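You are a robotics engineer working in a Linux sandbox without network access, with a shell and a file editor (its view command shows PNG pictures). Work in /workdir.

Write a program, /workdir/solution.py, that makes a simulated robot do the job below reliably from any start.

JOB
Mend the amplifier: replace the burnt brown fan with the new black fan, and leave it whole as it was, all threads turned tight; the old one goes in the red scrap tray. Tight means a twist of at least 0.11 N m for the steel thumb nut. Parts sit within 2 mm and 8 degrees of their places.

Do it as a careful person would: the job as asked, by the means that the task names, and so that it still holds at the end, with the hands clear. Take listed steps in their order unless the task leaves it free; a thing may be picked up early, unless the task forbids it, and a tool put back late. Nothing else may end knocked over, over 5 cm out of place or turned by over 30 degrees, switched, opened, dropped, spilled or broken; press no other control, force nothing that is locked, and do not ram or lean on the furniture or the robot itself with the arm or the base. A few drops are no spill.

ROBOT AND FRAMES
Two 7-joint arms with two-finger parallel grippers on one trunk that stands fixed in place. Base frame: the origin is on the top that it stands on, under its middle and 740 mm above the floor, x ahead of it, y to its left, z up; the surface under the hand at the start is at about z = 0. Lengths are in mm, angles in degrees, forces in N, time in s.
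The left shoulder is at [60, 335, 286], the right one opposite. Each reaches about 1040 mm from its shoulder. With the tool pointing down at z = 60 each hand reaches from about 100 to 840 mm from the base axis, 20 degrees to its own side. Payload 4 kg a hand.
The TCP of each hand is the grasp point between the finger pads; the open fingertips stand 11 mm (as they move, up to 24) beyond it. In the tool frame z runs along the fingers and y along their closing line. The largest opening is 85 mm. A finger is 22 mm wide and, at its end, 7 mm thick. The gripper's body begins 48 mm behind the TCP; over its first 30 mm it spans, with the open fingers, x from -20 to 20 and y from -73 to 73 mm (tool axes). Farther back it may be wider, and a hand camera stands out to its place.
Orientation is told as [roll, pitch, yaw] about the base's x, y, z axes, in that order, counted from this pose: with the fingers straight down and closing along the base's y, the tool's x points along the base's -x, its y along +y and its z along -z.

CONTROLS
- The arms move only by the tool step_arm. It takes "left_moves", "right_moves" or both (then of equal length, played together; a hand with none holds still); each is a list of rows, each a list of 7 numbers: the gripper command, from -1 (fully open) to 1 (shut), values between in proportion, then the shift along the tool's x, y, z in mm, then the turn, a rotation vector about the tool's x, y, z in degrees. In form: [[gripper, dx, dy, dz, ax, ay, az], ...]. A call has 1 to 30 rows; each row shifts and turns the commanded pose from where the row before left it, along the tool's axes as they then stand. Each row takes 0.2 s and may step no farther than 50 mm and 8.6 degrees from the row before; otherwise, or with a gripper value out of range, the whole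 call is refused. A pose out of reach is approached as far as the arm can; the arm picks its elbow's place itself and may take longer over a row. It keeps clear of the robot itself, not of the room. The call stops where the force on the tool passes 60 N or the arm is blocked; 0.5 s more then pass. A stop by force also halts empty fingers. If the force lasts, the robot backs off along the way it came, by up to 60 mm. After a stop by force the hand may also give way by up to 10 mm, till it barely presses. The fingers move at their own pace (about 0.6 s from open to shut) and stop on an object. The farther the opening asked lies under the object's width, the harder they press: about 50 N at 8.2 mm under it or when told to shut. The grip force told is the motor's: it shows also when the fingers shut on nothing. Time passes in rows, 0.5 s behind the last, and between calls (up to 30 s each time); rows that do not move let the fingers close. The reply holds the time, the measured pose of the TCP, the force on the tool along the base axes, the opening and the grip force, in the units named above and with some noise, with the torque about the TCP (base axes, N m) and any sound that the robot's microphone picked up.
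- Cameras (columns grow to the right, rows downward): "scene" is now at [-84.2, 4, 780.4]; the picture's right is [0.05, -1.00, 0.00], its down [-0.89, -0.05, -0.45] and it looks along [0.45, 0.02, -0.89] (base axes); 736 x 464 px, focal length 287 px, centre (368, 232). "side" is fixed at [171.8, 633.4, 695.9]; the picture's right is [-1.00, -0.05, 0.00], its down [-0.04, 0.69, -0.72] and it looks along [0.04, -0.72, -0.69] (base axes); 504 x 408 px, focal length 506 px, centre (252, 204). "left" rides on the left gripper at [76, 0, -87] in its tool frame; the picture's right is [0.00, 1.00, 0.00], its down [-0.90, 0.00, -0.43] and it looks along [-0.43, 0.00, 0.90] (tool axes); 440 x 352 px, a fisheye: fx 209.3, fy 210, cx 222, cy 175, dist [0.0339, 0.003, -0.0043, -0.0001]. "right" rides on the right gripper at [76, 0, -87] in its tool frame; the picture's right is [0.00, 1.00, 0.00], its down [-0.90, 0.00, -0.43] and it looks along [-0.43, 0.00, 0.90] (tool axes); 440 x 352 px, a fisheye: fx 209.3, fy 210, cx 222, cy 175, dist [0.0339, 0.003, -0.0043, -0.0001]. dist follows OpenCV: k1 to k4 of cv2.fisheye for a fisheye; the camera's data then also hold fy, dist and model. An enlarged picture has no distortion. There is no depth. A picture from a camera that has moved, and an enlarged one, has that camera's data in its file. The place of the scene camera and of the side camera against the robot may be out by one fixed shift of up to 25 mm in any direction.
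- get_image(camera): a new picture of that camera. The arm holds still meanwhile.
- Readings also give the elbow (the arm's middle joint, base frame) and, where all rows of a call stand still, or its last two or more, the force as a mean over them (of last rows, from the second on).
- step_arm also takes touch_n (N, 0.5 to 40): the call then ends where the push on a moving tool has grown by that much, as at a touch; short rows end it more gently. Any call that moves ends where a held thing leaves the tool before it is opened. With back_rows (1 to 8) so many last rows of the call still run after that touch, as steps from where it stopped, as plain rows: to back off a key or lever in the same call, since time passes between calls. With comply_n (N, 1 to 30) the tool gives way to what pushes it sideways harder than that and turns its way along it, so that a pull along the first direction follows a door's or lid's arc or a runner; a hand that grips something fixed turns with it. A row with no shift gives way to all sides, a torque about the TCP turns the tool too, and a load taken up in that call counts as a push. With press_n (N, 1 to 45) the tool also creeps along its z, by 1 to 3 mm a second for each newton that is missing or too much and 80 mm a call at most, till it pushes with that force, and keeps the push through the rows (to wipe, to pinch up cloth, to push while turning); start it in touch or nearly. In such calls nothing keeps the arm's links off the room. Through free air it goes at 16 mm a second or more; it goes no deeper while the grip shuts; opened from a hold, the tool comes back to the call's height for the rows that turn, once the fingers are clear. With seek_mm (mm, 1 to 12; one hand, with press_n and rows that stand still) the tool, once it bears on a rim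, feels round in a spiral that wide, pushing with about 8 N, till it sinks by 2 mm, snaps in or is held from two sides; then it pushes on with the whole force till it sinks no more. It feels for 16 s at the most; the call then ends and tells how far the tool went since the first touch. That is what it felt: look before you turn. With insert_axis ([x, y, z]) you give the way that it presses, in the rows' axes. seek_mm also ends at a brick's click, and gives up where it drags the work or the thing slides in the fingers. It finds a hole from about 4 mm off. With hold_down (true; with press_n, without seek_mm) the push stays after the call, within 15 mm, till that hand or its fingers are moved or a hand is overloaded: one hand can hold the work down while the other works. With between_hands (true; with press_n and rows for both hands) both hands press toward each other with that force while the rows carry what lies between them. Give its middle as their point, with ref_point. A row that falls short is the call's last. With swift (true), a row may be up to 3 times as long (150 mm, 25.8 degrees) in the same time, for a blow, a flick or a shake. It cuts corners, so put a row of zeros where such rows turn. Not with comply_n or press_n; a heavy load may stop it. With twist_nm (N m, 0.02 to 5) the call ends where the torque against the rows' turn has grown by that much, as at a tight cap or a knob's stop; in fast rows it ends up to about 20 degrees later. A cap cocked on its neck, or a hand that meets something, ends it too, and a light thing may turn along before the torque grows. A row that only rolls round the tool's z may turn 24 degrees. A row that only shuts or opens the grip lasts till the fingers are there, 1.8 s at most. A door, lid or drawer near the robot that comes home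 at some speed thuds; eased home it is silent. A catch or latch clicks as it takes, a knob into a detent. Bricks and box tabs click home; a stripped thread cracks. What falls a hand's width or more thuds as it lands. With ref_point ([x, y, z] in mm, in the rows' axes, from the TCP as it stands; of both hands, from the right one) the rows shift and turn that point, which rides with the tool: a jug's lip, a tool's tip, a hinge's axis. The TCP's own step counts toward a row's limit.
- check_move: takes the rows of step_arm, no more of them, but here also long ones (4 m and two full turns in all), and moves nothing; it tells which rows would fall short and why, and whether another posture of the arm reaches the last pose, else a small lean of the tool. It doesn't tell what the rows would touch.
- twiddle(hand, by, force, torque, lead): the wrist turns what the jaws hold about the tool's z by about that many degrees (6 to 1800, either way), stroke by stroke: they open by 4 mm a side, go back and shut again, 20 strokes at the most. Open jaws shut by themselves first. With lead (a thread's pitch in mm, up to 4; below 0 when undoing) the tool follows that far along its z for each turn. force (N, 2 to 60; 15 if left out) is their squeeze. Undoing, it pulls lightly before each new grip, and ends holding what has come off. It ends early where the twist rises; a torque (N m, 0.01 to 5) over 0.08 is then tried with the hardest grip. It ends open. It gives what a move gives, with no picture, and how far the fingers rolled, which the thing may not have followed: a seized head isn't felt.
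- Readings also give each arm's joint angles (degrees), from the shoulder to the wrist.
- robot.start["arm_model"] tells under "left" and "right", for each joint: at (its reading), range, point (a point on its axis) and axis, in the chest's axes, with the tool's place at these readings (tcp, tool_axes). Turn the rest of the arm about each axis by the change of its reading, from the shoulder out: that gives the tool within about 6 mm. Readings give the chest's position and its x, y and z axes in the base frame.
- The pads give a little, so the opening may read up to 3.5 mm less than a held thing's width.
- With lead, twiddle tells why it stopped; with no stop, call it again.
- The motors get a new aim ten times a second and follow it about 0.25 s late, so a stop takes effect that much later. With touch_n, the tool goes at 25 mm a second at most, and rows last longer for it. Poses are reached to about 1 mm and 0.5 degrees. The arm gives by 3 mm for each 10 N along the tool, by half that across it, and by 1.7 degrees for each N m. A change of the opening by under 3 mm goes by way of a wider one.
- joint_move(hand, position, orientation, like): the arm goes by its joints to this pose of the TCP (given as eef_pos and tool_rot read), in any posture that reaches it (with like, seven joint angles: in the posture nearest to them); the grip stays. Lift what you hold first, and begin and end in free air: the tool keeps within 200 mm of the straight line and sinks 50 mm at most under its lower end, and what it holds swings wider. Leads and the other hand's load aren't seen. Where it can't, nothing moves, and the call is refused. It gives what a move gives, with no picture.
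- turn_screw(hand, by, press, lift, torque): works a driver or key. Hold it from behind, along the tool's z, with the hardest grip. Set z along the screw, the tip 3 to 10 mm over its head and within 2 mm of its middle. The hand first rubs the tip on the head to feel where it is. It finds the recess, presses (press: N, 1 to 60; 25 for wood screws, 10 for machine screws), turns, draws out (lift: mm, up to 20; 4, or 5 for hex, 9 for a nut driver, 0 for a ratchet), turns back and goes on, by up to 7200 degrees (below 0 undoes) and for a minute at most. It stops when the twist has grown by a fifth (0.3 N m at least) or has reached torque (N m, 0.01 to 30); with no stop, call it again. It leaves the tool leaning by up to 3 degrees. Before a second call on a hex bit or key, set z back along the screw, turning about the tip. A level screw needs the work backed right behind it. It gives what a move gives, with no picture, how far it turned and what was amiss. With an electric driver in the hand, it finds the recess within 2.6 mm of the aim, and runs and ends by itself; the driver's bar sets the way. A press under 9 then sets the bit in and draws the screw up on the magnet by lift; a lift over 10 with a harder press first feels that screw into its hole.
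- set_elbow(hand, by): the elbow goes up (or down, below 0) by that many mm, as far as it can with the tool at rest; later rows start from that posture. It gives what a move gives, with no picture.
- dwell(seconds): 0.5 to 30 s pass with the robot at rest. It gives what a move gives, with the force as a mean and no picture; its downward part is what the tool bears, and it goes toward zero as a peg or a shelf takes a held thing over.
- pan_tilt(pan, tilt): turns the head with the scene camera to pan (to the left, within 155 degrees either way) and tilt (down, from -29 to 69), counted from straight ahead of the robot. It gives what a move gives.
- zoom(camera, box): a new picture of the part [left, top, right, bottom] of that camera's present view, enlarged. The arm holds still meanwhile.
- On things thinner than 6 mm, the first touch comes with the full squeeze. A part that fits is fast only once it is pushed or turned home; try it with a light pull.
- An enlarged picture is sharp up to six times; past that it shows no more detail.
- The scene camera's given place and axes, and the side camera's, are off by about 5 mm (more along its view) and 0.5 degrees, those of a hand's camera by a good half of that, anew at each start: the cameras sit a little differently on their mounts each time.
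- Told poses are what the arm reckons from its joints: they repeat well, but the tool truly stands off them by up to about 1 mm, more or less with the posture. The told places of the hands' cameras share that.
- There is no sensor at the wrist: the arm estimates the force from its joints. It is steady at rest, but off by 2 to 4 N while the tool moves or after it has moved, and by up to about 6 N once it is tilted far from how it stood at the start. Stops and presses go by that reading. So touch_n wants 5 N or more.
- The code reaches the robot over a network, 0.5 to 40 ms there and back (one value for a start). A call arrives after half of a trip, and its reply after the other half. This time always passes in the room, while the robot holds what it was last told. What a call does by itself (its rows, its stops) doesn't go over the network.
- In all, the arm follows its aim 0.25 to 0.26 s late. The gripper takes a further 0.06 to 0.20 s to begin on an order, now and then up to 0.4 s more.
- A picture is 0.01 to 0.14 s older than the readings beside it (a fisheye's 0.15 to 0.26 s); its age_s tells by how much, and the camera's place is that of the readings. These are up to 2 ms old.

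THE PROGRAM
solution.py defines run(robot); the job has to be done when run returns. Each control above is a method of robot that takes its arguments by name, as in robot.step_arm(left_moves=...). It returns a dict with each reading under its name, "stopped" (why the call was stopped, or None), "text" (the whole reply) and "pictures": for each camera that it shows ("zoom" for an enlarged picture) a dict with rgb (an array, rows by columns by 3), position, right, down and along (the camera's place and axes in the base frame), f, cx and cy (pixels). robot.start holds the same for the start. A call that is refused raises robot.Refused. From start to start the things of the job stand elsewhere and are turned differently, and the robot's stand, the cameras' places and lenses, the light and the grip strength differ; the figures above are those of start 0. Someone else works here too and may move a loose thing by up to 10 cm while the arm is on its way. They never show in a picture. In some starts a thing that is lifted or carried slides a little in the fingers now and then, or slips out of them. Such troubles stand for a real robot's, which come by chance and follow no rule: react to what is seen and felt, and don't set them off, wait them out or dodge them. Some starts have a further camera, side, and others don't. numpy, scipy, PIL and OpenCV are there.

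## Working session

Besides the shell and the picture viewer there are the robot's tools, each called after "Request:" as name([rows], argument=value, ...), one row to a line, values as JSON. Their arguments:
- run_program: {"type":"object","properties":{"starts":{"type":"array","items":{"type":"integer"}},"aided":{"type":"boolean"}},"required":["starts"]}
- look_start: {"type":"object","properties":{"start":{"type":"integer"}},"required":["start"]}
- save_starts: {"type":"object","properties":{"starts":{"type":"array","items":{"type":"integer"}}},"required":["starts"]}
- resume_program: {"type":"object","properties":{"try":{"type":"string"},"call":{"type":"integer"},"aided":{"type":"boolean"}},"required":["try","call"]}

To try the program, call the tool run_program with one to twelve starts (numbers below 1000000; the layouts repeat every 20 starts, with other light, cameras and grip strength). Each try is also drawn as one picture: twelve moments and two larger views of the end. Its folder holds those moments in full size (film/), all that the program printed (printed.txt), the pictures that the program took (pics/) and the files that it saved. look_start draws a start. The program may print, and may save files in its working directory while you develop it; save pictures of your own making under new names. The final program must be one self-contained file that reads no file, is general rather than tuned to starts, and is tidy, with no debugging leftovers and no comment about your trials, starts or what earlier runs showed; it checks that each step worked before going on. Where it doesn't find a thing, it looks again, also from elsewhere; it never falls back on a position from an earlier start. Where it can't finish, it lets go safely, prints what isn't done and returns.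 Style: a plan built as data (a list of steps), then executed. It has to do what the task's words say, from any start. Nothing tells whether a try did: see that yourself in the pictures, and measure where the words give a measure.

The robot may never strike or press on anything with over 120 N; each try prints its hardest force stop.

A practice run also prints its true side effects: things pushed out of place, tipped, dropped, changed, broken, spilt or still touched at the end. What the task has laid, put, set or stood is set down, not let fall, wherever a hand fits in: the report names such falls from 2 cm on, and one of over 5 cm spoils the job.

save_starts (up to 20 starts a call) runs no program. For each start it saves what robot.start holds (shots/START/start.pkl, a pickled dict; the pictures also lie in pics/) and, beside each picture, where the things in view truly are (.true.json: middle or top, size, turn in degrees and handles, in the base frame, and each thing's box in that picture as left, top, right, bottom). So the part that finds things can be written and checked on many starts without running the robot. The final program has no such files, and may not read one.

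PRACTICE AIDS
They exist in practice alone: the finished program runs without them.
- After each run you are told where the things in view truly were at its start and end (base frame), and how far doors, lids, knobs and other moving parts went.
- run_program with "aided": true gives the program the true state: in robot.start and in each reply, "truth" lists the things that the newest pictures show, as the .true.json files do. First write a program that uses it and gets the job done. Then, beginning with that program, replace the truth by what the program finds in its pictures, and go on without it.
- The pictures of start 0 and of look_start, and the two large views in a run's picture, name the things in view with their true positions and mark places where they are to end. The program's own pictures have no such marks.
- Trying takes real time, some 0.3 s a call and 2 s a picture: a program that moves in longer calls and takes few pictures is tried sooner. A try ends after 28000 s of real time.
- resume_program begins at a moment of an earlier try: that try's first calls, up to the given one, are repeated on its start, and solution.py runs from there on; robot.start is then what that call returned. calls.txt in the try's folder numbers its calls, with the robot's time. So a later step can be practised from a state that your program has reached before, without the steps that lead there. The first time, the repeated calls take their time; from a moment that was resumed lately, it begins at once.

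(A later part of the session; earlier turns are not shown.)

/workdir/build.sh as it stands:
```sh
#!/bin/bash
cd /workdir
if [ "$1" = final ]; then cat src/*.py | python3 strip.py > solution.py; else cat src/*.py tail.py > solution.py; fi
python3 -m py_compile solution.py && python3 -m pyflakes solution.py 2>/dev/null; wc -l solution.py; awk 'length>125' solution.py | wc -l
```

```bash
cd /workdir; sed -n 1,380p src/e_job.py
```

```text
# ---------------------------------------------------------------- the job

PRESS, FIRM_PRESS = 2.5, 9.0  # mm that the hand bears down on a loose and a seated nut, so that the amplifier stays put
STROKE, FIRM_STROKE = 2 * SPIN_LIMIT, 130.0  # degrees
NUDGES = [(0, 0), *circle(1.0, 5)[0]]  # mm beside the aim at which a hole is tried on its stud


class Job:
    def __init__(self, robot):
        self.robot = robot
        self.hands = [Hand(robot, "right"), Hand(robot, "left")]
        self.hand = None
        fan_seat = level((0, 0, OLD_FAN.height))
        guard_seat = raised(fan_seat, GUARD.height)
        self.amplifier = Thing("amplifier", AMPLIFIER)
        self.tray = Thing("scrap tray", TRAY)
        self.old_fan = Thing("old fan", OLD_FAN, fan_seat)
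        self.new_fan = Thing("new fan", NEW_FAN, fan_seat)
        self.guard = Thing("guard", GUARD, guard_seat)
        self.nuts = [Thing(f"{which} nut", NUT, guard_seat @ level((*stud, NUT.height)))
                     for which, stud in zip(("first", "second"), STUDS)]
        self.things = {thing.name: thing for thing in
                       (self.amplifier, self.tray, self.old_fan, self.new_fan, self.guard, *self.nuts)}
        for part in (self.old_fan, self.guard, *self.nuts):
            part.carrier, part.relative = self.amplifier, part.seat
        self.ground = 5.0  # the height of what the amplifier stands on; a guess until it is felt
        self.ground_felt = False

    @property
    def cruise(self):
        """The TCP's height at which hand and load clear the whole amplifier and whatever may lie on it."""
        strays = [thing.position[2] + 45 for thing in self.things.values() if thing.loose]
        return max([self.ground + (123 if self.ground_felt else 145), *np.minimum(strays, self.ground + 155)])

    def on_amplifier(self, thing):
        return thing is self.amplifier or thing.carrier is self.amplifier

    def at_amplifier(self, thing):
        """Whether the thing is over the amplifier or close enough to touch it."""
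        low, high = AMPLIFIER.solids[0]
        return all(np.abs(apply(inverse(self.amplifier.pose), thing.position)[:2]) < np.add(high[:2], thing.shape.radius))

    def obstacles(self, *but):
        return [box for thing in self.things.values() if thing not in but for box in thing.boxes]

    def cover(self, thing):
        """The boxes, in the thing's frame, of the parts that are mounted together with it."""
        seats = {part: np.eye(4) if part is self.amplifier else part.relative
                 for part in self.things.values() if self.on_amplifier(part)}
        return [(inverse(seats[thing]) @ seat, *solid) for part, seat in seats.items()
                if thing in seats and part is not thing for solid in part.shape.solids]

    def candidates(self, view, thing, guess, radius, count=1, leeway=None):
        """Where the picture suggests the thing around a guess, up to `leeway` higher or lower; the best first."""
        if leeway is None:
            leeway = 21 if np.allclose(view.camera, view.told) else 0 if thing.shape is NUT else 7
        middle, turns = guess[:3, 3], thing.shape.turns(guess[:3, :3])
        model = [*thing.shape.edges, *thing.shape.hints]
        found = [pair for lift in range(-leeway, leeway + 1, 7)
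                 for pair in search(view, model, turns, middle + lift * UP, radius, count, self.cover(thing))]
        best, distinct = [], 0.1 * radius / view.pixel_size(middle)
        for merit, T in sorted(found, key=lambda pair: -pair[0]):
            if all(apart(view.project(T[:3, 3]), view.project(other[:3, 3])) > distinct for _, other in best):
                best.append((merit, T))
        return best[:count]

    def clearance(self, T, gap, *but):
        points = apply(T, hand_outline(gap))
        return min(box_distance(points, box).min() for box in self.obstacles(*but))

    # -- choosing and preparing a hand

    def use_hand(self, *points):
        """Brings in a hand that reaches all these points, the one at work if it does."""
        if self.hand and (self.hand.load or all(self.hand.reaches(point) for point in points)):
            return self.hand
        able = [hand for hand in self.hands if all(hand.reaches(point) for point in points)]
        if not able:
            raise OutOfReach("no hand reaches the place")
        for other in self.hands:
            if other is not able[0]:
                self.park(other)
        self.hand = able[0]
        self.hand.swing_to([*self.amplifier.position[:2], self.cruise + 70], SPIN_LIMIT)
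        return self.hand

    def park(self, hand):
        hand.rise(self.cruise + 100)
        hand.swing_to([380, 450 * hand.outward, self.cruise + 190], -90 * hand.outward)
        if hand is self.hand:
            self.hand = None

    def ready_hand(self, *points):
        hand = self.use_hand(*points)
        if hand.mount is None:
            self.calibrate(hand)
        return hand

    def calibrate(self, hand):
        """Finds where the camera truly sits: there, its views from all round agree."""
        self.locate(self.amplifier, hand)
        stack = [thing for thing in self.things.values() if self.on_amplifier(thing) and thing.shape is not NUT]
        mark = max(stack, key=lambda thing: thing.position[2])
        middle, low, sightings = mark.position, self.amplifier.position[2] + 85, []
        for spin, rise in ((130, 0), (45, 35), (-45, 0), (-130, 35)):
            hand.travel(hand.at([*middle[:2], low + rise], spin), low)
            T, view = self.sight(hand, mark, 22)
            if T is None:
                raise Trouble(f"the {mark} wasn't seen from all sides")
            sightings.append((view.told, inverse(view.camera) @ T))
        above = mark.position[2] - self.amplifier.position[2] + AMPLIFIER.height
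        if not self.ground_felt:
            self.ground = self.feel_height(hand, solve_mount(sightings, None)[1], 16) - above
            self.ground_felt = True
        hand.mount, T = solve_mount(sightings, self.ground + above)
        self.amplifier.place(level([*T[:2, 3], self.ground + AMPLIFIER.height], yaw_of(self.amplifier.pose)))

    def feel_height(self, hand, T, leeway):
        """Touches the top face at T with shut fingers, held clear of the nuts, and tells its height."""
        hand.open(0)
        yaw = yaw_of(self.amplifier.pose)
        target = self.handiest(hand, [level(T[:3, 3] + fingertip(0) * UP, yaw + way) for way in (-45, 135)])
        hand.travel(raised(target, leeway), self.cruise)
        touched = hand.feel(raised(target, -leeway), 1.5)
        height = hand.position[2] - fingertip(0)
        hand.rise(self.cruise)
        if not touched:
            raise Trouble("the fingers felt nothing where they should")
        return height

    def handiest(self, hand, poses, gap=None, *but):
        """Of these poses of the hand, one in reach with room around it and little roll from the present one."""
        def cost(T):
            spin = hand.spin_at(T)
            room = 15 if gap is None else self.clearance(T, gap, *but)
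            return (abs(spin - hand.spin) + 0.5 * abs(spin) + 1000 * (abs(spin) > SPIN_LIMIT)
                    + 30 * max(0, 15 - room))
        return self.first_in_reach(hand, sorted(poses, key=cost))

    def first_in_reach(self, hand, poses):
        for T in poses:
            if hand.can_travel(T, self.cruise):
                return T
        raise OutOfReach(f"the {hand.side} hand can't get there")

    # -- finding things

    def hover(self, hand, point, spin=None):
        """Puts the hand's camera over the point, with the fingers and their load beside it."""
        if not hand.load and hand.opening < 60:
            hand.rise(self.cruise)
            hand.opening = FULLY_OPEN
        aside = 50 if hand.load and hand.load.shape is not NUT else 30
        spins = (np.clip(hand.spin, -SPIN_LIMIT, SPIN_LIMIT) if spin is None else spin, 0, -110, 110)
        backs = [apply(hand.at([*point[:2], self.cruise], spin), (aside, 0, 0)) for spin in spins]
        hand.travel(self.first_in_reach(hand, map(hand.at, backs, spins)), self.cruise)

    def face(self, hand, T, spin):
        """Hovers where the camera has a good view of a top face at T, even one that leans steeply."""
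        if tilt_of(T) < 25:
            return self.hover(hand, T[:3, 3], spin)
        point = apply(T, 70 * UP)
        inward = level(point, np.degrees(np.arctan2(-T[1, 2], -T[0, 2])))
        return self.hover(hand, point, np.clip(hand.spin_at(inward), -SPIN_LIMIT, SPIN_LIMIT))

    def sight(self, hand, thing, radius, guess=None):
        """One close look for the thing within `radius` of a guess, or of where it is thought to be."""
        shape, guess = thing.shape, thing.pose if guess is None else guess
        view = hand.close_view(guess[:3, 3], shape.radius + radius)
        if hand.load:
            view.hidden_by += hand.load.boxes
        guesses = [T for _, T in self.candidates(view, thing, guess, radius, 3)]
        T, score = None, 0.0
        for lean in range(0, shape.leans + 1, 9):
            if lean == 0:
                starts = guesses + [guess]
            elif lean == 9 or score < 0.85:
                starts = [pose(G[:3, 3], turn((*way, 0)) @ G[:3, :3])
                          for G in guesses[:1 + (lean > 9)] for way in circle(lean, 2 * lean // 3)[0]]
            else:
                break
            fits = [fit(view, shape.edges, G, shape.slack, self.cover(thing), shape.tolerance) for G in starts]
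            T, score = max([(T, score), *fits], key=lambda pair: pair[1])
        self.note(thing, view, T, score)
        if score < shape.agree or shape.tinted and not shape.tinted(*view.tint(apply(T, FRAME))):
            return None, view
        return thing.like_before(T), view

    def note(self, *_):
        pass

    def locate(self, thing, hand=None, spin=None):
        """Looks at the thing from close by, searching for it if it isn't where it was."""
        for guess, radius in self.places_to_look(thing, hand):
            with suppress(OutOfReach):
                seeker = hand or self.ready_hand(guess[:3, 3])
                for _ in range(2):
                    self.face(seeker, guess, spin)
                    T, _ = self.sight(seeker, thing, radius, guess)
                    if T is None:
                        break
                    if apart(T[:3, 3], guess[:3, 3]) < 12:
                        return thing.place(T)
                    guess = T
        thing.not_at.clear()
        raise Trouble(f"the {thing} wasn't found")

    def locate_part(self, thing):
        """Finds a part that has come off; one that has fallen into its place counts as mounted."""
        self.locate(thing)
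        seen = inverse(self.amplifier.pose) @ thing.pose
        under = [part for part in (self.old_fan, self.new_fan) if self.on_amplifier(part)]
        square = yaw_of(seen) - wrap(yaw_of(seen), 90)
        if (thing.shape is not NUT and len(under) == (thing is self.guard) and abs(yaw_of(seen) - square) < 5
                and np.linalg.norm(seen[:3, 3] - thing.seat[:3, 3]) < 3 and tilt_of(seen) < 4):
            thing.carrier, thing.relative = self.amplifier, thing.seat @ level((0, 0, 0), square)

    def places_to_look(self, thing, hand):
        """Guesses, each with a radius: where the thing was, what wide pictures suggest, against the amplifier."""
        last, yaw, middle = thing.position, yaw_of(thing.pose), self.amplifier.position[:2]
        if last[2] < self.ground + 95 and not thing.not_at:
            yield thing.pose, 22
        for offset in [(0, 0), *circle(150, 6)[0]]:
            point = np.array([*(last[:2] + offset), self.ground + thing.shape.height])
            with suppress(OutOfReach):
                seeker = hand or self.hand
                self.hover(seeker, point)
                view = seeker.wide_view()
                found = self.candidates(view, thing, level(point, yaw), 150, 12)
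                if thing.shape.flat and apart(point, middle) < 160:
                    found += self.candidates(view, thing, level([*middle, point[2] + 49], yaw), 100, 12, 35)
                found.sort(key=lambda pair: -pair[0])
                yield from [(T, 22) for merit, T in found if merit > 0.2 and self.could_be(thing, T[:3, 3])][:3]
        for (x, y), lean in product(circle(1.0, 8)[0], (40, 65)) if thing.shape.flat else ():
            yield pose([*(middle + (60 * x, 60 * y)), self.ground + 28], turn((-lean * y, lean * x, 0))), 32

    def could_be(self, thing, point):
        """Whether the thing could lie there, where no other thing is and no search was in vain."""
        others = [other for other in self.things.values() if other is not thing and other is not self.tray
                  and not (self.on_amplifier(thing) and self.on_amplifier(other))]
        return (all(box_distance(point - UP, box) > 2 for other in others for box in other.boxes)
                and all(apart(point, place) > 5 for place in thing.not_at))

    def survey(self):
        """Finds the amplifier, the new fan and the tray roughly with the head camera, then the amplifier exactly."""
        wanted = (self.amplifier, self.new_fan, self.tray)
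        for pan in (None, 0, 25, -25):
            if pan is not None:
                for hand in self.hands:
                    self.park(hand)
                self.robot.pan_tilt(pan=pan, tilt=60)
            view = View(self.robot.get_image(camera="scene")["pictures"]["scene"])
            for thing in wanted:
                for merit, T in self.candidates(view, thing, level((380, 0, self.ground + thing.shape.height)), 450, 1, 0):
                    if merit > 0.5:
                        thing.place(T)
            if all(thing.relative is not None for thing in wanted):
                break
        else:
            raise Trouble("not seen: " + ", ".join(str(thing) for thing in wanted if thing.relative is None))
        rough = self.amplifier.position
        hand = self.use_hand(rough)
        for _, T in self.candidates(hand.wide_view(), self.amplifier, self.amplifier.pose, 140):
            self.amplifier.place(T)
        self.ready_hand(rough)
        shift = self.amplifier.position - rough
        for thing in (self.new_fan, self.tray) * bool(np.linalg.norm(shift) < 45):
            thing.place(level(shift) @ thing.pose)

    def locate_amplifier(self, hand, spin=None):
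        self.locate(self.amplifier, hand, spin)
        T, felt = self.amplifier.pose, self.ground + AMPLIFIER.height
        self.amplifier.place(level([*T[:2, 3], felt if abs(T[2, 3] - felt) < 4 else T[2, 3]], yaw_of(T)))

    def free_spot(self, hand, thing):
        """A place near the amplifier and in easy reach where the ground is bare and flat."""
        middle = np.array([*self.amplifier.position[:2], self.ground])
        others = [other for other in self.things.values() if other.loose]
        tried = []
        for spin in (None, 0, -120, 120):
            if spin is not None:
                self.hover(hand, middle, spin)
            view = hand.wide_view()
            view.hidden_by += self.obstacles()
            points, bare = bare_ground(view, middle)
            spots = points[bare > thing.shape.room]
            stretch = np.maximum(np.linalg.norm((spots - hand.shoulder)[:, :2], axis=1) - 550, 0)
            for spot in spots[np.argsort(np.linalg.norm(spots - middle, axis=1) + 0.5 * stretch)]:
                goal = level(spot + UP * thing.shape.height, yaw_of(thing.pose))
                crowded = any(apart(spot, other.position) < other.shape.room + thing.shape.radius + 5 for other in others)
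                if crowded or apart(spot, middle) < 120 or any(apart(spot, other) < 30 for other in tried):
                    continue
                target = goal @ inverse(thing.relative)
                if hand.reaches(spot) and self.clearance(target, thing.shape.width + 14, thing) > 10:
                    tried.append(spot)
                    if hand.can_travel(target, self.cruise):
                        return goal
        raise Trouble(f"there is no free place for the {thing}")

    # -- picking up and setting down

    def grasp_pose(self, thing, yaw=0.0):
        shape = thing.shape
        return thing.pose @ level((0, 0, fingertip(shape.width) - shape.depth), yaw)

    def straddle(self, hand, thing, target, opening):
        """Brings the open fingers down on both sides of the thing, after a last look at it."""
        hand.opening = opening
        over = level((0, 0, thing.shape.depth + 4))
        hand.travel(target @ over, self.cruise)
        mark = self.amplifier if self.on_amplifier(thing) else thing
        T, _ = self.sight(hand, mark, 8)
        if T is None or apart(T[:3, 3], mark.position) > 2.5:
            raise Trouble(f"the {mark} is no longer where it was")
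        hand.settle(target @ over)
        if hand.feel(target, 3.0, TOUCH + 2):
            thing.not_by.append(target)
            raise Trouble(f"the fingers met something on their way down to the {thing}")

    def centre(self, hand, nut, target, opening):
        """Feels the ground beside a loose nut and pinches it, so that a grip crosswise has it on the hand's axis.

        Tells whether there was room to turn the hand for that grip.
        """
        hand.opening = opening
        hand.travel(raised(target, NUT.height + 4), self.cruise)
        touched = hand.feel(raised(target, -16), 3.0)
        ground = hand.position[2] - fingertip(hand.gap)
        if not touched or ground > self.ground + 9:
            nut.not_at.append(nut.position)
            raise Trouble(f"the fingers didn't feel the ground beside the {nut}")
        nut.place(level([*hand.position[:2], ground + NUT.height], yaw_of(hand.pose)))
        hand.move(self.grasp_pose(nut), 3.0)
        roll = -90 if hand.spin > 0 else 90
        if min(self.clearance(self.grasp_pose(nut, share * roll), opening, nut) for share in (0.5, 1)) < 1:
            return False
        self.pinch(hand, nut)
        hand.open(opening)
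        nut.place(level([*hand.position[:2], nut.position[2]], yaw_of(hand.pose)))
        hand.move(self.grasp_pose(nut, roll))
        hand.settle(self.grasp_pose(nut, roll))
        return True

    def pinch(self, hand, thing):
        if not hand.shut(thing.shape.width):
            thing.not_by.append(hand.pose)
            if thing.shape is NUT:
                thing.not_at.append(thing.position)
            raise Trouble(f"the fingers closed to {hand.gap:.0f} mm on what should be the {thing}")

    def take(self, hand, thing):
        """Grips the thing; the pads square it and draw it to their middle."""
        self.pinch(hand, thing)
        held = inverse(hand.pose) @ thing.pose
        square = yaw_of(held) - wrap(yaw_of(held), 90)
        thing.carrier, hand.load = hand, thing
        thing.relative = pose(held[:3, 3] * (1, 0, 1), turn(lean_of(held) * (0, 1, 0)) @ turn((0, 0, square)))
        thing.not_at, thing.not_by = [], []

    def choose_grasp(self, hand, thing):
        """A pose and an opening for the hand: by the thing's middle and leaning with it, as far as room and reach allow."""
        shape, tilt = thing.shape, tilt_of(thing.pose)
        foot = thing.position[2] - shape.height - shape.width / 2 * np.sin(np.radians(tilt))

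        def fits(T, opening, room):
            eye = apply(inverse(thing.pose) @ T, hand.lens_place[:3, 3] + 20 * UP)
            closing = min(self.clearance(T, gap, thing) for gap in np.arange(shape.width, opening, 4))
            return (self.clearance(T, opening, thing) > room and closing > -1 and unit(eye)[2] > 0.55
                    and apply(T, hand_outline(opening))[:, 2].min() > foot - 1
                    and not any(same_grasp(T, other) for other in thing.not_by))

        for share, room, shift, spare in product((1, 0.5, 0), (2, -1), (0, 6, 12) if shape.flat else (0,), (14, 7)):
            grip, opening = thing.pose @ level((0, 0, -shape.depth)), shape.width + spare
            grip[:3, :3] = turn(unit(lean_of(grip)) * (share * min(tilt, 35) - tilt)) @ grip[:3, :3]
            poses = [grip @ level((0, 0, fingertip(shape.width)), yaw) @ level((along, 0, 0))
                     for yaw in np.arange(0, 360, shape.symmetry or 30) for along in {shift, -shift}]
            with suppress(OutOfReach):
                return self.handiest(hand, [T for T in poses if fits(T, opening, room)], opening, thing), opening
```

```bash
cd /workdir; sed -n 381,730p src/e_job.py; cat src/f_plan.py
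```

```text
        thing.not_by.clear()
        raise Trouble(f"the fingers can't get at the {thing}")

    def pick_up(self, thing, *goals):
        """Takes a thing that was just seen lying loose, with a hand that also reaches the goals."""
        hand = self.ready_hand(thing.position, *goals)
        grasp = self.choose_grasp(hand, thing)
        crowded = False
        if thing.shape is NUT:
            crowded = not self.centre(hand, thing, *grasp)
        else:
            self.straddle(hand, thing, *grasp)
        self.take(hand, thing)
        hand.move(raised(hand.pose, 12), 6.0)
        hand.rise(self.cruise)
        if crowded:
            self.put_aside(hand)
            raise Trouble(f"the {thing} had to be moved into the open first")
        return hand

    def check_hold(self, hand, slack=LOOSE_HOLD):
        """Looks how the load sits in the fingers; tells whether that was made out."""
        thing, shape = hand.load, hand.load.shape
        before = thing.pose
        view = hand.close_view(thing.position, shape.radius + 10)
        guesses = [before @ pose((0, 0, -down), turn(hand.pose[:3, 1] @ before[:3, :3] * tip))
                   for tip in (0, -10, 10, -20, 20) for down in (0, 3, 6, -3, 9)]
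        best, most = None, 0.0
        for guess in guesses:
            T, score = fit(view, shape.held or shape.edges, guess, slack, (), shape.tolerance)
            if score > most + 0.03:
                best, most = T, score
            if most > 0.85:
                break
        self.note(thing, view, best, most)
        if most < shape.agree - 0.05:
            return False
        thing.place(thing.like_before(best), hand)
        return True

    def insist_on_hold(self, hand, tip):
        """Sets the load down, to be taken anew, if it hangs too low or tipped by over `tip` in the fingers."""
        thing = hand.load
        seen = self.check_hold(hand, thing.shape.held_slack)
        depth = fingertip(hand.gap) + thing.relative[2, 3]
        if not seen or depth < 0.33 * thing.shape.depth or tilt_of(thing.relative) > tip:
            self.put_aside(hand)
            raise Trouble(f"the {thing} had shifted in the fingers")

    def set_down(self, hand, goal, leeway=8.0):
        """Lowers the load until it stands, and lets go."""
        thing = hand.load
        target = goal @ inverse(thing.relative)
        hand.travel(raised(target, leeway), self.cruise)
        if not hand.feel(raised(target, -leeway - 8)):
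            raise Trouble(f"the {thing} found no ground")
        hand.open(thing.shape.width + 9)
        hand.move(raised(hand.pose, thing.shape.depth + 4), 6.0)
        hand.rise(self.cruise)

    def put_aside(self, hand):
        self.check_hold(hand)
        self.set_down(hand, self.free_spot(hand, hand.load))

    # -- taking the amplifier apart

    def lift_off(self, thing, *goals):
        """Draws the guard or a fan straight up off the studs."""
        hand = self.ready_hand(self.amplifier.position, *goals)
        self.locate_amplifier(hand)
        target = self.handiest(hand, [raised(self.grasp_pose(thing, yaw), 0.7) for yaw in (0, 90, 180, 270)])
        self.straddle(hand, thing, target, thing.shape.width + 12)
        seat = thing.relative
        self.take(hand, thing)
        hand.move(raised(hand.pose, STUD_HEIGHT + thing.shape.height - seat[2, 3] + 5), 5.0)
        if not self.amplifier_stayed(hand):
            hand.feel(target)
            hand.open(thing.shape.width + 12)
            thing.carrier, thing.relative = self.amplifier, seat
            raise Trouble(f"the amplifier came up with the {thing}")
        hand.rise(self.cruise)
        return hand

    def amplifier_stayed(self, hand):
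        T, _ = self.sight(hand, self.amplifier, 8)
        return T is not None and abs(T[2, 3] - self.ground - AMPLIFIER.height) < 3 and tilt_of(T) < 4

    def thread_left(self, nut):
        """How many degrees the nut is from its seat."""
        return (nut.relative[2, 3] - nut.seat[2, 3]) * 360 / PITCH

    def stud_grasp(self, hand, nut, spin):
        """The hand's pose at a nut on its stud, with the fingertips clear of the guard."""
        lift = max(0.0, nut.seat[2, 3] + 2 - nut.relative[2, 3])
        return hand.at(self.grasp_pose(nut)[:3, 3] + lift * UP, spin)

    def reach_for_nut(self, nut, spin):
        hand = self.ready_hand(self.amplifier.position)
        self.locate_amplifier(hand, spin)
        self.straddle(hand, nut, self.stud_grasp(hand, nut, spin), NUT.width + 14)
        return hand

    def stroke(self, hand, nut, angle, press=PRESS):
        """Grips the nut on its stud as hard as the fingers can, bears down on it, turns it and follows its thread.

        Tells how far the hand sank besides: pads that slip round a tight nut also slide down it.
        """
        start = self.stud_grasp(hand, nut, -angle / 2)
        hand.opening = NUT.width + 9
        if abs(hand.spin_at(start) - hand.spin) > 5:
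            hand.roll_to(hand.spin_at(start))
        rows = hand.rows_to(start, 2.0)
        hand.opening = 0.0
        stopped = hand.send(rows + [hand.row(), hand.row((0, 0, -press))])
        height, lead = hand.position[2], PITCH * angle / 360
        if stopped or hand.send(hand.roll_rows(angle, lead)):
            raise Trouble(f"the hand was stopped while it turned the {nut}")
        sunk = height + lead - hand.position[2]
        hand.send([hand.row((0, 0, press - sunk))])
        if abs(hand.gap - NUT.width) > 3:
            nut.place(nut.pose)
            raise Trouble(f"the {nut} isn't on its stud")
        nut.relative = raised(nut.relative, max(lead, nut.seat[2, 3] - nut.relative[2, 3]))
        return sunk

    def unscrew(self, nut):
        hand = self.reach_for_nut(nut, -SPIN_LIMIT)
        for spare in (100, 600, 1100):
            self.stroke(hand, nut, STROKE)
            while self.thread_left(nut) < THREAD_TURN + spare:
                self.stroke(hand, nut, STROKE)
            held = hand.pose
            hand.move(raised(held, 8), 3.0)
            if self.amplifier_stayed(hand):
                nut.place(hand.pose @ level((0, 0, NUT.depth - fingertip(NUT.width))), hand)
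                hand.load = nut
                hand.rise(self.cruise)
                return hand
            hand.move(held, 3.0)
        raise Trouble(f"the {nut} doesn't come off")

    def take_off(self, thing):
        """Takes a nut or the guard off the amplifier and lays it clear of it."""
        if thing.loose:
            self.locate_part(thing)
        if thing.carrier is self.amplifier:
            (self.unscrew if thing.shape is NUT else self.lift_off)(thing)
        elif thing.loose and self.at_amplifier(thing):
            self.pick_up(thing)
        if self.hand.load:
            self.put_aside(self.hand)
            self.locate_part(thing)
        if self.at_amplifier(thing):
            raise Trouble(f"the {thing} doesn't lie clear of the amplifier")

    def in_tray(self, thing):
        inside = apply(inverse(self.tray.pose), thing.position)
        return np.abs(inside[:2]).max() < 25 and inside[2] < 10

    def scrap(self, thing):
        """Lays the thing in the tray, unless it is seen to lie there."""
        if not self.hand.load:
            self.locate(self.tray)
        if thing.loose:
            self.locate_part(thing)
            if self.in_tray(thing):
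                return
        if not self.hand.load:
            (self.pick_up if thing.loose else self.lift_off)(thing, self.tray.position)
        hand = self.hand
        self.locate(self.tray, hand)
        self.check_hold(hand)
        floor = self.tray.pose @ level((0, 0, thing.shape.height - 18))
        goals = [floor @ level((0, 0, 0), yaw) @ inverse(thing.relative) for yaw in (0, 90, 180, 270)]
        self.set_down(hand, self.handiest(hand, goals) @ thing.relative, 12.0)
        self.locate(thing)
        if not self.in_tray(thing):
            raise Trouble(f"the {thing} doesn't lie in the tray")

    # -- putting it together

    def fit_on(self, thing):
        """Threads the new fan or the guard down the studs."""
        if thing.loose:
            self.locate_part(thing)
        if thing.loose:
            self.pick_up(thing, self.amplifier.position)
        if self.hand.load:
            hand = self.hand
            seats = [thing.seat @ level((0, 0, 0), yaw) for yaw in (0, 90, 180, 270)]
            poses = [self.amplifier.pose @ seat @ inverse(thing.relative) for seat in seats]
            as_it_was = thing is self.guard and abs(hand.spin_at(poses[0])) < SPIN_LIMIT
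            best = poses[0] if as_it_was else self.handiest(hand, poses)
            seat = next(seat for seat, T in zip(seats, poses) if T is best)
            self.locate_amplifier(hand, hand.spin_at(best))
            self.insist_on_hold(hand, 8)
            goal = self.amplifier.pose @ seat
            target, clear = goal @ inverse(thing.relative), STUD_HEIGHT + thing.shape.height - seat[2, 3] + 6
            hand.travel(raised(target, clear), self.cruise)
            for offset in NUDGES:
                over = hand.touch_down(target @ level((*offset, 0)), clear, 2.0) - target[2, 3]
                self.note(thing, "over", over)
                if over < clear - 12:
                    break
                hand.move(raised(hand.pose, clear - over))
            if over > 1.5:
                self.check_hold(hand)
            short = thing.position[2] - goal[2, 3]
            self.note(thing, "short", thing.position - goal[:3, 3])
            if short > 2.5:
                raise Trouble(f"the {thing} stopped {short:.0f} mm over its seat")
            hand.open(thing.shape.width + 12)
            thing.carrier, thing.relative = self.amplifier, seat
            hand.rise(self.cruise)
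        self.check_seated(self.hand, thing)

    def check_seated(self, hand, thing):
        self.locate_amplifier(hand)
        T, _ = self.sight(hand, thing, 6)
        if T is None or apart(T[:3, 3], thing.position) > 2 or abs(T[2, 3] - thing.position[2]) > 3:
            raise Trouble(f"the {thing} isn't seen in its place")

    def find_stud(self, hand, target):
        """Rests the nut's rim on the stud's tip, then feels for the place where it sinks lower than that."""
        beside = target @ level((0, 4, 0))
        hand.travel(raised(beside, 9), self.cruise)
        tip = hand.touch_down(beside, 9, 1.5)
        for offset in NUDGES:
            hand.move(raised(hand.pose, 3))
            sunk = tip - hand.touch_down(target @ level((*offset, 0)), tip + 3 - target[2, 3], 1.0)
            self.note(hand.load, "sunk", np.r_[sunk, tip - target[2, 3], apply(inverse(target), hand.position)[:2]])
            if sunk > 1.2:
                return
            if sunk < -1.2:
                break
        raise Trouble(f"the {hand.load} didn't find its stud")

    def start_thread(self, nut):
        """Sets the nut on its stud and gives it a first turn, about its foot."""
        if nut.loose:
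            self.locate(nut)
            self.pick_up(nut, self.amplifier.position)
        hand = self.hand
        self.locate_amplifier(hand, SPIN_LIMIT)
        self.insist_on_hold(hand, 4)
        start = raised(nut.seat, PITCH * THREAD_TURN / 360)
        mouth = apply(self.amplifier.pose @ start, -NUT.height * UP)
        foot = apply(nut.relative, -NUT.height * UP)
        self.find_stud(hand, hand.at(mouth, SPIN_LIMIT) @ level(-foot))
        angle, count = 250, 30
        hand.send([hand.row((0, 0, -(1 + PITCH * angle / 360) / count), (0, 0, -angle / count))] * count,
                  ref_point=[float(v) for v in POINTING_DOWN @ foot])
        hand.load = None
        nut.carrier, nut.relative = self.amplifier, raised(start, -PITCH * angle / 360)
        return hand

    def screw_on(self, nut):
        hand = self.reach_for_nut(nut, SPIN_LIMIT) if nut.carrier is self.amplifier else self.start_thread(nut)
        while self.thread_left(nut) > 200:
            self.stroke(hand, nut, -min(self.thread_left(nut) - 100, STROKE))
        self.tighten(hand, nut)

    def tighten(self, hand, nut):
        """Turns the nut on until the pads, at their hardest grip, have slipped round it in two strokes running."""
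        held = 0
        for _ in range(10):
            sunk = self.stroke(hand, nut, -FIRM_STROKE, FIRM_PRESS)
            self.note(nut, "firm", np.r_[sunk, hand.reading[hand.side + "_wrist_torque"][2], hand.reading[hand.side + "_wrist_force"][2]])
            held = held + 1 if sunk > 1.6 else 0
            if held == 2:
                break
        else:
            raise Trouble(f"the {nut} doesn't get tight")
        hand.open(NUT.width + 9)
        hand.rise(self.cruise)
        self.locate_amplifier(hand)
        proud = self.feel_height(hand, nut.pose, 5) - nut.position[2]
        self.note(nut, "proud", proud)
        if proud > 1.5:
            raise Trouble(f"the {nut} is tight {proud:.1f} mm over its seat")

    def inspect(self):
        """Looks that the guard still sits in its place and the old fan lies in the tray."""
        self.check_seated(self.ready_hand(self.amplifier.position), self.guard)
        self.scrap(self.old_fan)

    # -- getting clear

    def back_off(self):
        """Takes the hand straight up, with the elbow raised; it lets go of anything but its load."""
        hand = self.hand
        if hand:
            if not hand.load:
                hand.open(max(hand.gap + 8, hand.opening))
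            hand.lift_elbow()
            hand.rise(self.cruise, 8.0)

    def withdraw(self):
        if self.hand and self.hand.load:
            self.put_aside(self.hand)
        if self.hand:
            self.hand.rise(self.cruise + 120)


def same_grasp(T, other):
    """Whether two poses of a hand put its fingers in the same places."""
    change = inverse(T) @ other
    return np.linalg.norm(change[:3, 3]) < 3 and abs(wrap(yaw_of(change), 180)) < 10


def solve_mount(sightings, height):
    """The camera's correction, and the mark's pose, that make all sightings of the mark agree.

    sightings: (the camera's told pose, the mark's pose in the camera); height: the mark's, if known.
    """
    def poses(q):
        mount = pose(q[:3], turn(q[3:]))
        return mount, [told @ mount @ seen for told, seen in sightings]

    def misses(q):
        marks = poses(q)[1]
        places = np.array([T[:3, 3] for T in marks])
        leans = np.array([lean_of(T) for T in marks])
        anchor = 0.0 if height is None else places[:, 2].mean() - height
        return np.r_[(places - places.mean(0)).ravel() / 0.15, (leans - leans.mean(0)).ravel() / 0.2,
                     anchor / 0.1, q[:3] / 3.0, q[3:] / 0.4]

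    mount, marks = poses(least_squares(misses, np.zeros(6)).x)
    if np.ptp([T[:3, 3] for T in marks], axis=0).max() > 2:
        raise Trouble("the views of the amplifier don't agree")
    yaw = yaw_of(marks[0]) + np.mean([wrap(yaw_of(T) - yaw_of(marks[0])) for T in marks])
    return mount, level(np.mean([T[:3, 3] for T in marks], axis=0), yaw)


def bare_ground(view, middle, cell=2.5):
    """Points of the ground around `middle`, and how far from each it stays plain and pale."""
    points, seen, rgb, slopes = view.plan(middle, 240, cell)
    inner = cv2.erode(seen.astype(np.uint8), np.ones((3, 3))) > 0
    light = rgb.mean(2)
    plain = inner & (light > 0.55 * np.median(light[inner])) & (np.ptp(rgb, axis=2) < 0.45 * light)
    for name in ("light", "yellow"):
        slope = np.abs(slopes[name])
        plain &= slope < max(0.06 if name == "light" else 0.018, 4 * np.median(slope[inner]))
    return points, cell * cv2.distanceTransform(np.pad(plain, 1).astype(np.uint8), cv2.DIST_L2, 5)[1:-1, 1:-1]


# ---------------------------------------------------------------- the plan

PLAN = [
    # (what it is called, the action, the thing that it works on)
    ("find the things", Job.survey, None),
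    ("undo the first nut", Job.take_off, "first nut"),
    ("undo the second nut", Job.take_off, "second nut"),
    ("lift off the guard", Job.take_off, "guard"),
    ("lay the old fan in the scrap tray", Job.scrap, "old fan"),
    ("fit the new fan", Job.fit_on, "new fan"),
    ("put the guard back", Job.fit_on, "guard"),
    ("screw the first nut tight", Job.screw_on, "first nut"),
    ("screw the second nut tight", Job.screw_on, "second nut"),
    ("look the work over", Job.inspect, None),
]


TRIES = 6


def attempt(job, action, *arguments):
    """Runs an action; tells what went wrong, if anything."""
    try:
        action(job, *arguments)
    except (Trouble, job.robot.Refused) as trouble:
        return str(trouble)
    return None


def run(robot):
    job = Job(robot)
    for number, (title, action, name) in enumerate(PLAN):
        for _ in range(TRIES):
            trouble = attempt(job, action, *([job.things[name]] if name else []))
            if trouble is None:
                break
            print(f"Trying to {title}: {trouble}.")
            attempt(job, Job.back_off)
        else:
            print("Not done: " + "; ".join(step[0] for step in PLAN[number:]) + ".")
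            break
    else:
        print("The amplifier is mended.")
    trouble = attempt(job, Job.withdraw)
    if trouble:
        print(f"Getting clear: {trouble}.")
```

```bash
cd /workdir; cat x6.py; cat show.sh; cat strip.py; ls runs | tail -30
```

```text
def _truth(job,thing):
    r=job.robot.get_image(camera='scene')
    c=[t for t in r['truth'] if t['name']==_NAMES[thing.name][0]]
    a=[t for t in r['truth'] if t['name']=='amplifier heat sink']
    return ' '.join('%s yaw %s tilt %s;'%(np.subtract(t['centre'],[*job.amplifier.position[:2],0]).round(),t['yaw'],t['tilt']) for t in c)
def _drop(job,thing,rng,spread):
    hand=job.hand; a=job.amplifier.position
    off=rng.uniform(-spread,spread,2); pace=rng.choice([1,1,12,30]); w=rng.uniform(0,6.28); d=np.array([np.cos(w),np.sin(w),0])
    p0=np.array([*(a[:2]+off),job.cruise])
    hand.travel(hand.at(p0-d*pace*2.5,rng.uniform(-100,100)),job.cruise)
    rows=hand.rows_to(level(d*pace*5)@hand.pose,pace)
    hand.opening=thing.shape.width+12; hand.load=None
    for r in rows[1:]: r[0]=hand.row()[0]
    hand.send(rows); thing.place(thing.pose); hand.send([hand.row()]*6)
    job.back_off(); hand.travel(hand.at(hand.position+(0,-120,0),0),job.cruise)
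    print('DROP',thing,'pace',pace,'at',off.round(),'->',_truth(job,thing))
def _try(job,action,thing,n=4):
    for k in range(n):
        t=attempt(job,action,thing)
        if t is None: return True
        print('Trying',action.__name__,thing,':',t); attempt(job,Job.back_off)
    print('FAILED',action.__name__,thing,_truth(job,thing)); return False
def _exp(robot):
    rng=np.random.default_rng(int(abs(sum(robot.start['right_eef_pos'])*10))+_SEED)
    job=Job(robot); job.survey()
    for nut in job.nuts:
        if not _try(job,Job.take_off,nut): return
    thing=job.guard
    for k in range(10):
        if not _try(job,Job.lift_off,thing): return
        _drop(job,thing,rng,(12,25,12,35,18)[k%5])
        if not _try(job,Job.fit_on,thing,6): return
        print('RECOVERED',thing)
    for action,thing in ((Job.take_off,job.guard),(Job.scrap,job.old_fan),(Job.fit_on,job.new_fan),(Job.fit_on,job.guard),(Job.screw_on,job.nuts[0])):
        if not _try(job,action,thing): return
    print('The amp: experiment done')
_run=_exp
_SEED=1
#!/bin/bash
f=/workdir/runs/$1/trace.txt; [ -f $f ] || f=/workdir/runs/$1/printed.txt
grep -v -e '^\. \. ' -e '^\.\.\.\.' -e '^$' $f | sed -e 's/  */ /g' -e 's/amplifier/amp/' -e 's/score //' -e 's/(true tilt \([0-9]*\))/tt\1/' -e 's/\[ /[/g' | cut -c1-${2:-200}
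import re, sys
s = sys.stdin.read()
s = s.replace('''    def note(self, *_):
        pass

''', '')
s = ''.join(l for l in s.splitlines(True) if not l.strip().startswith('self.note('))
assert 'note' not in s
sys.stdout.write(s)
026_start57
027_start51
028_start60
028_start61
028_start62
028_start63
028_start64
028_start65
028_start66
028_start67
028_start68
028_start69
028_start70
028_start71
029_start72
029_start73
029_start74
029_start75
029_start76
029_start77
029_start78
029_start79
029_start80
029_start81
029_start82
029_start83
030_start25
030_start66
030_start69
030_start72
```

```bash
cd /workdir; cp -r src v/src_031; ./build.sh
```

```text
1535 solution.py
9
```

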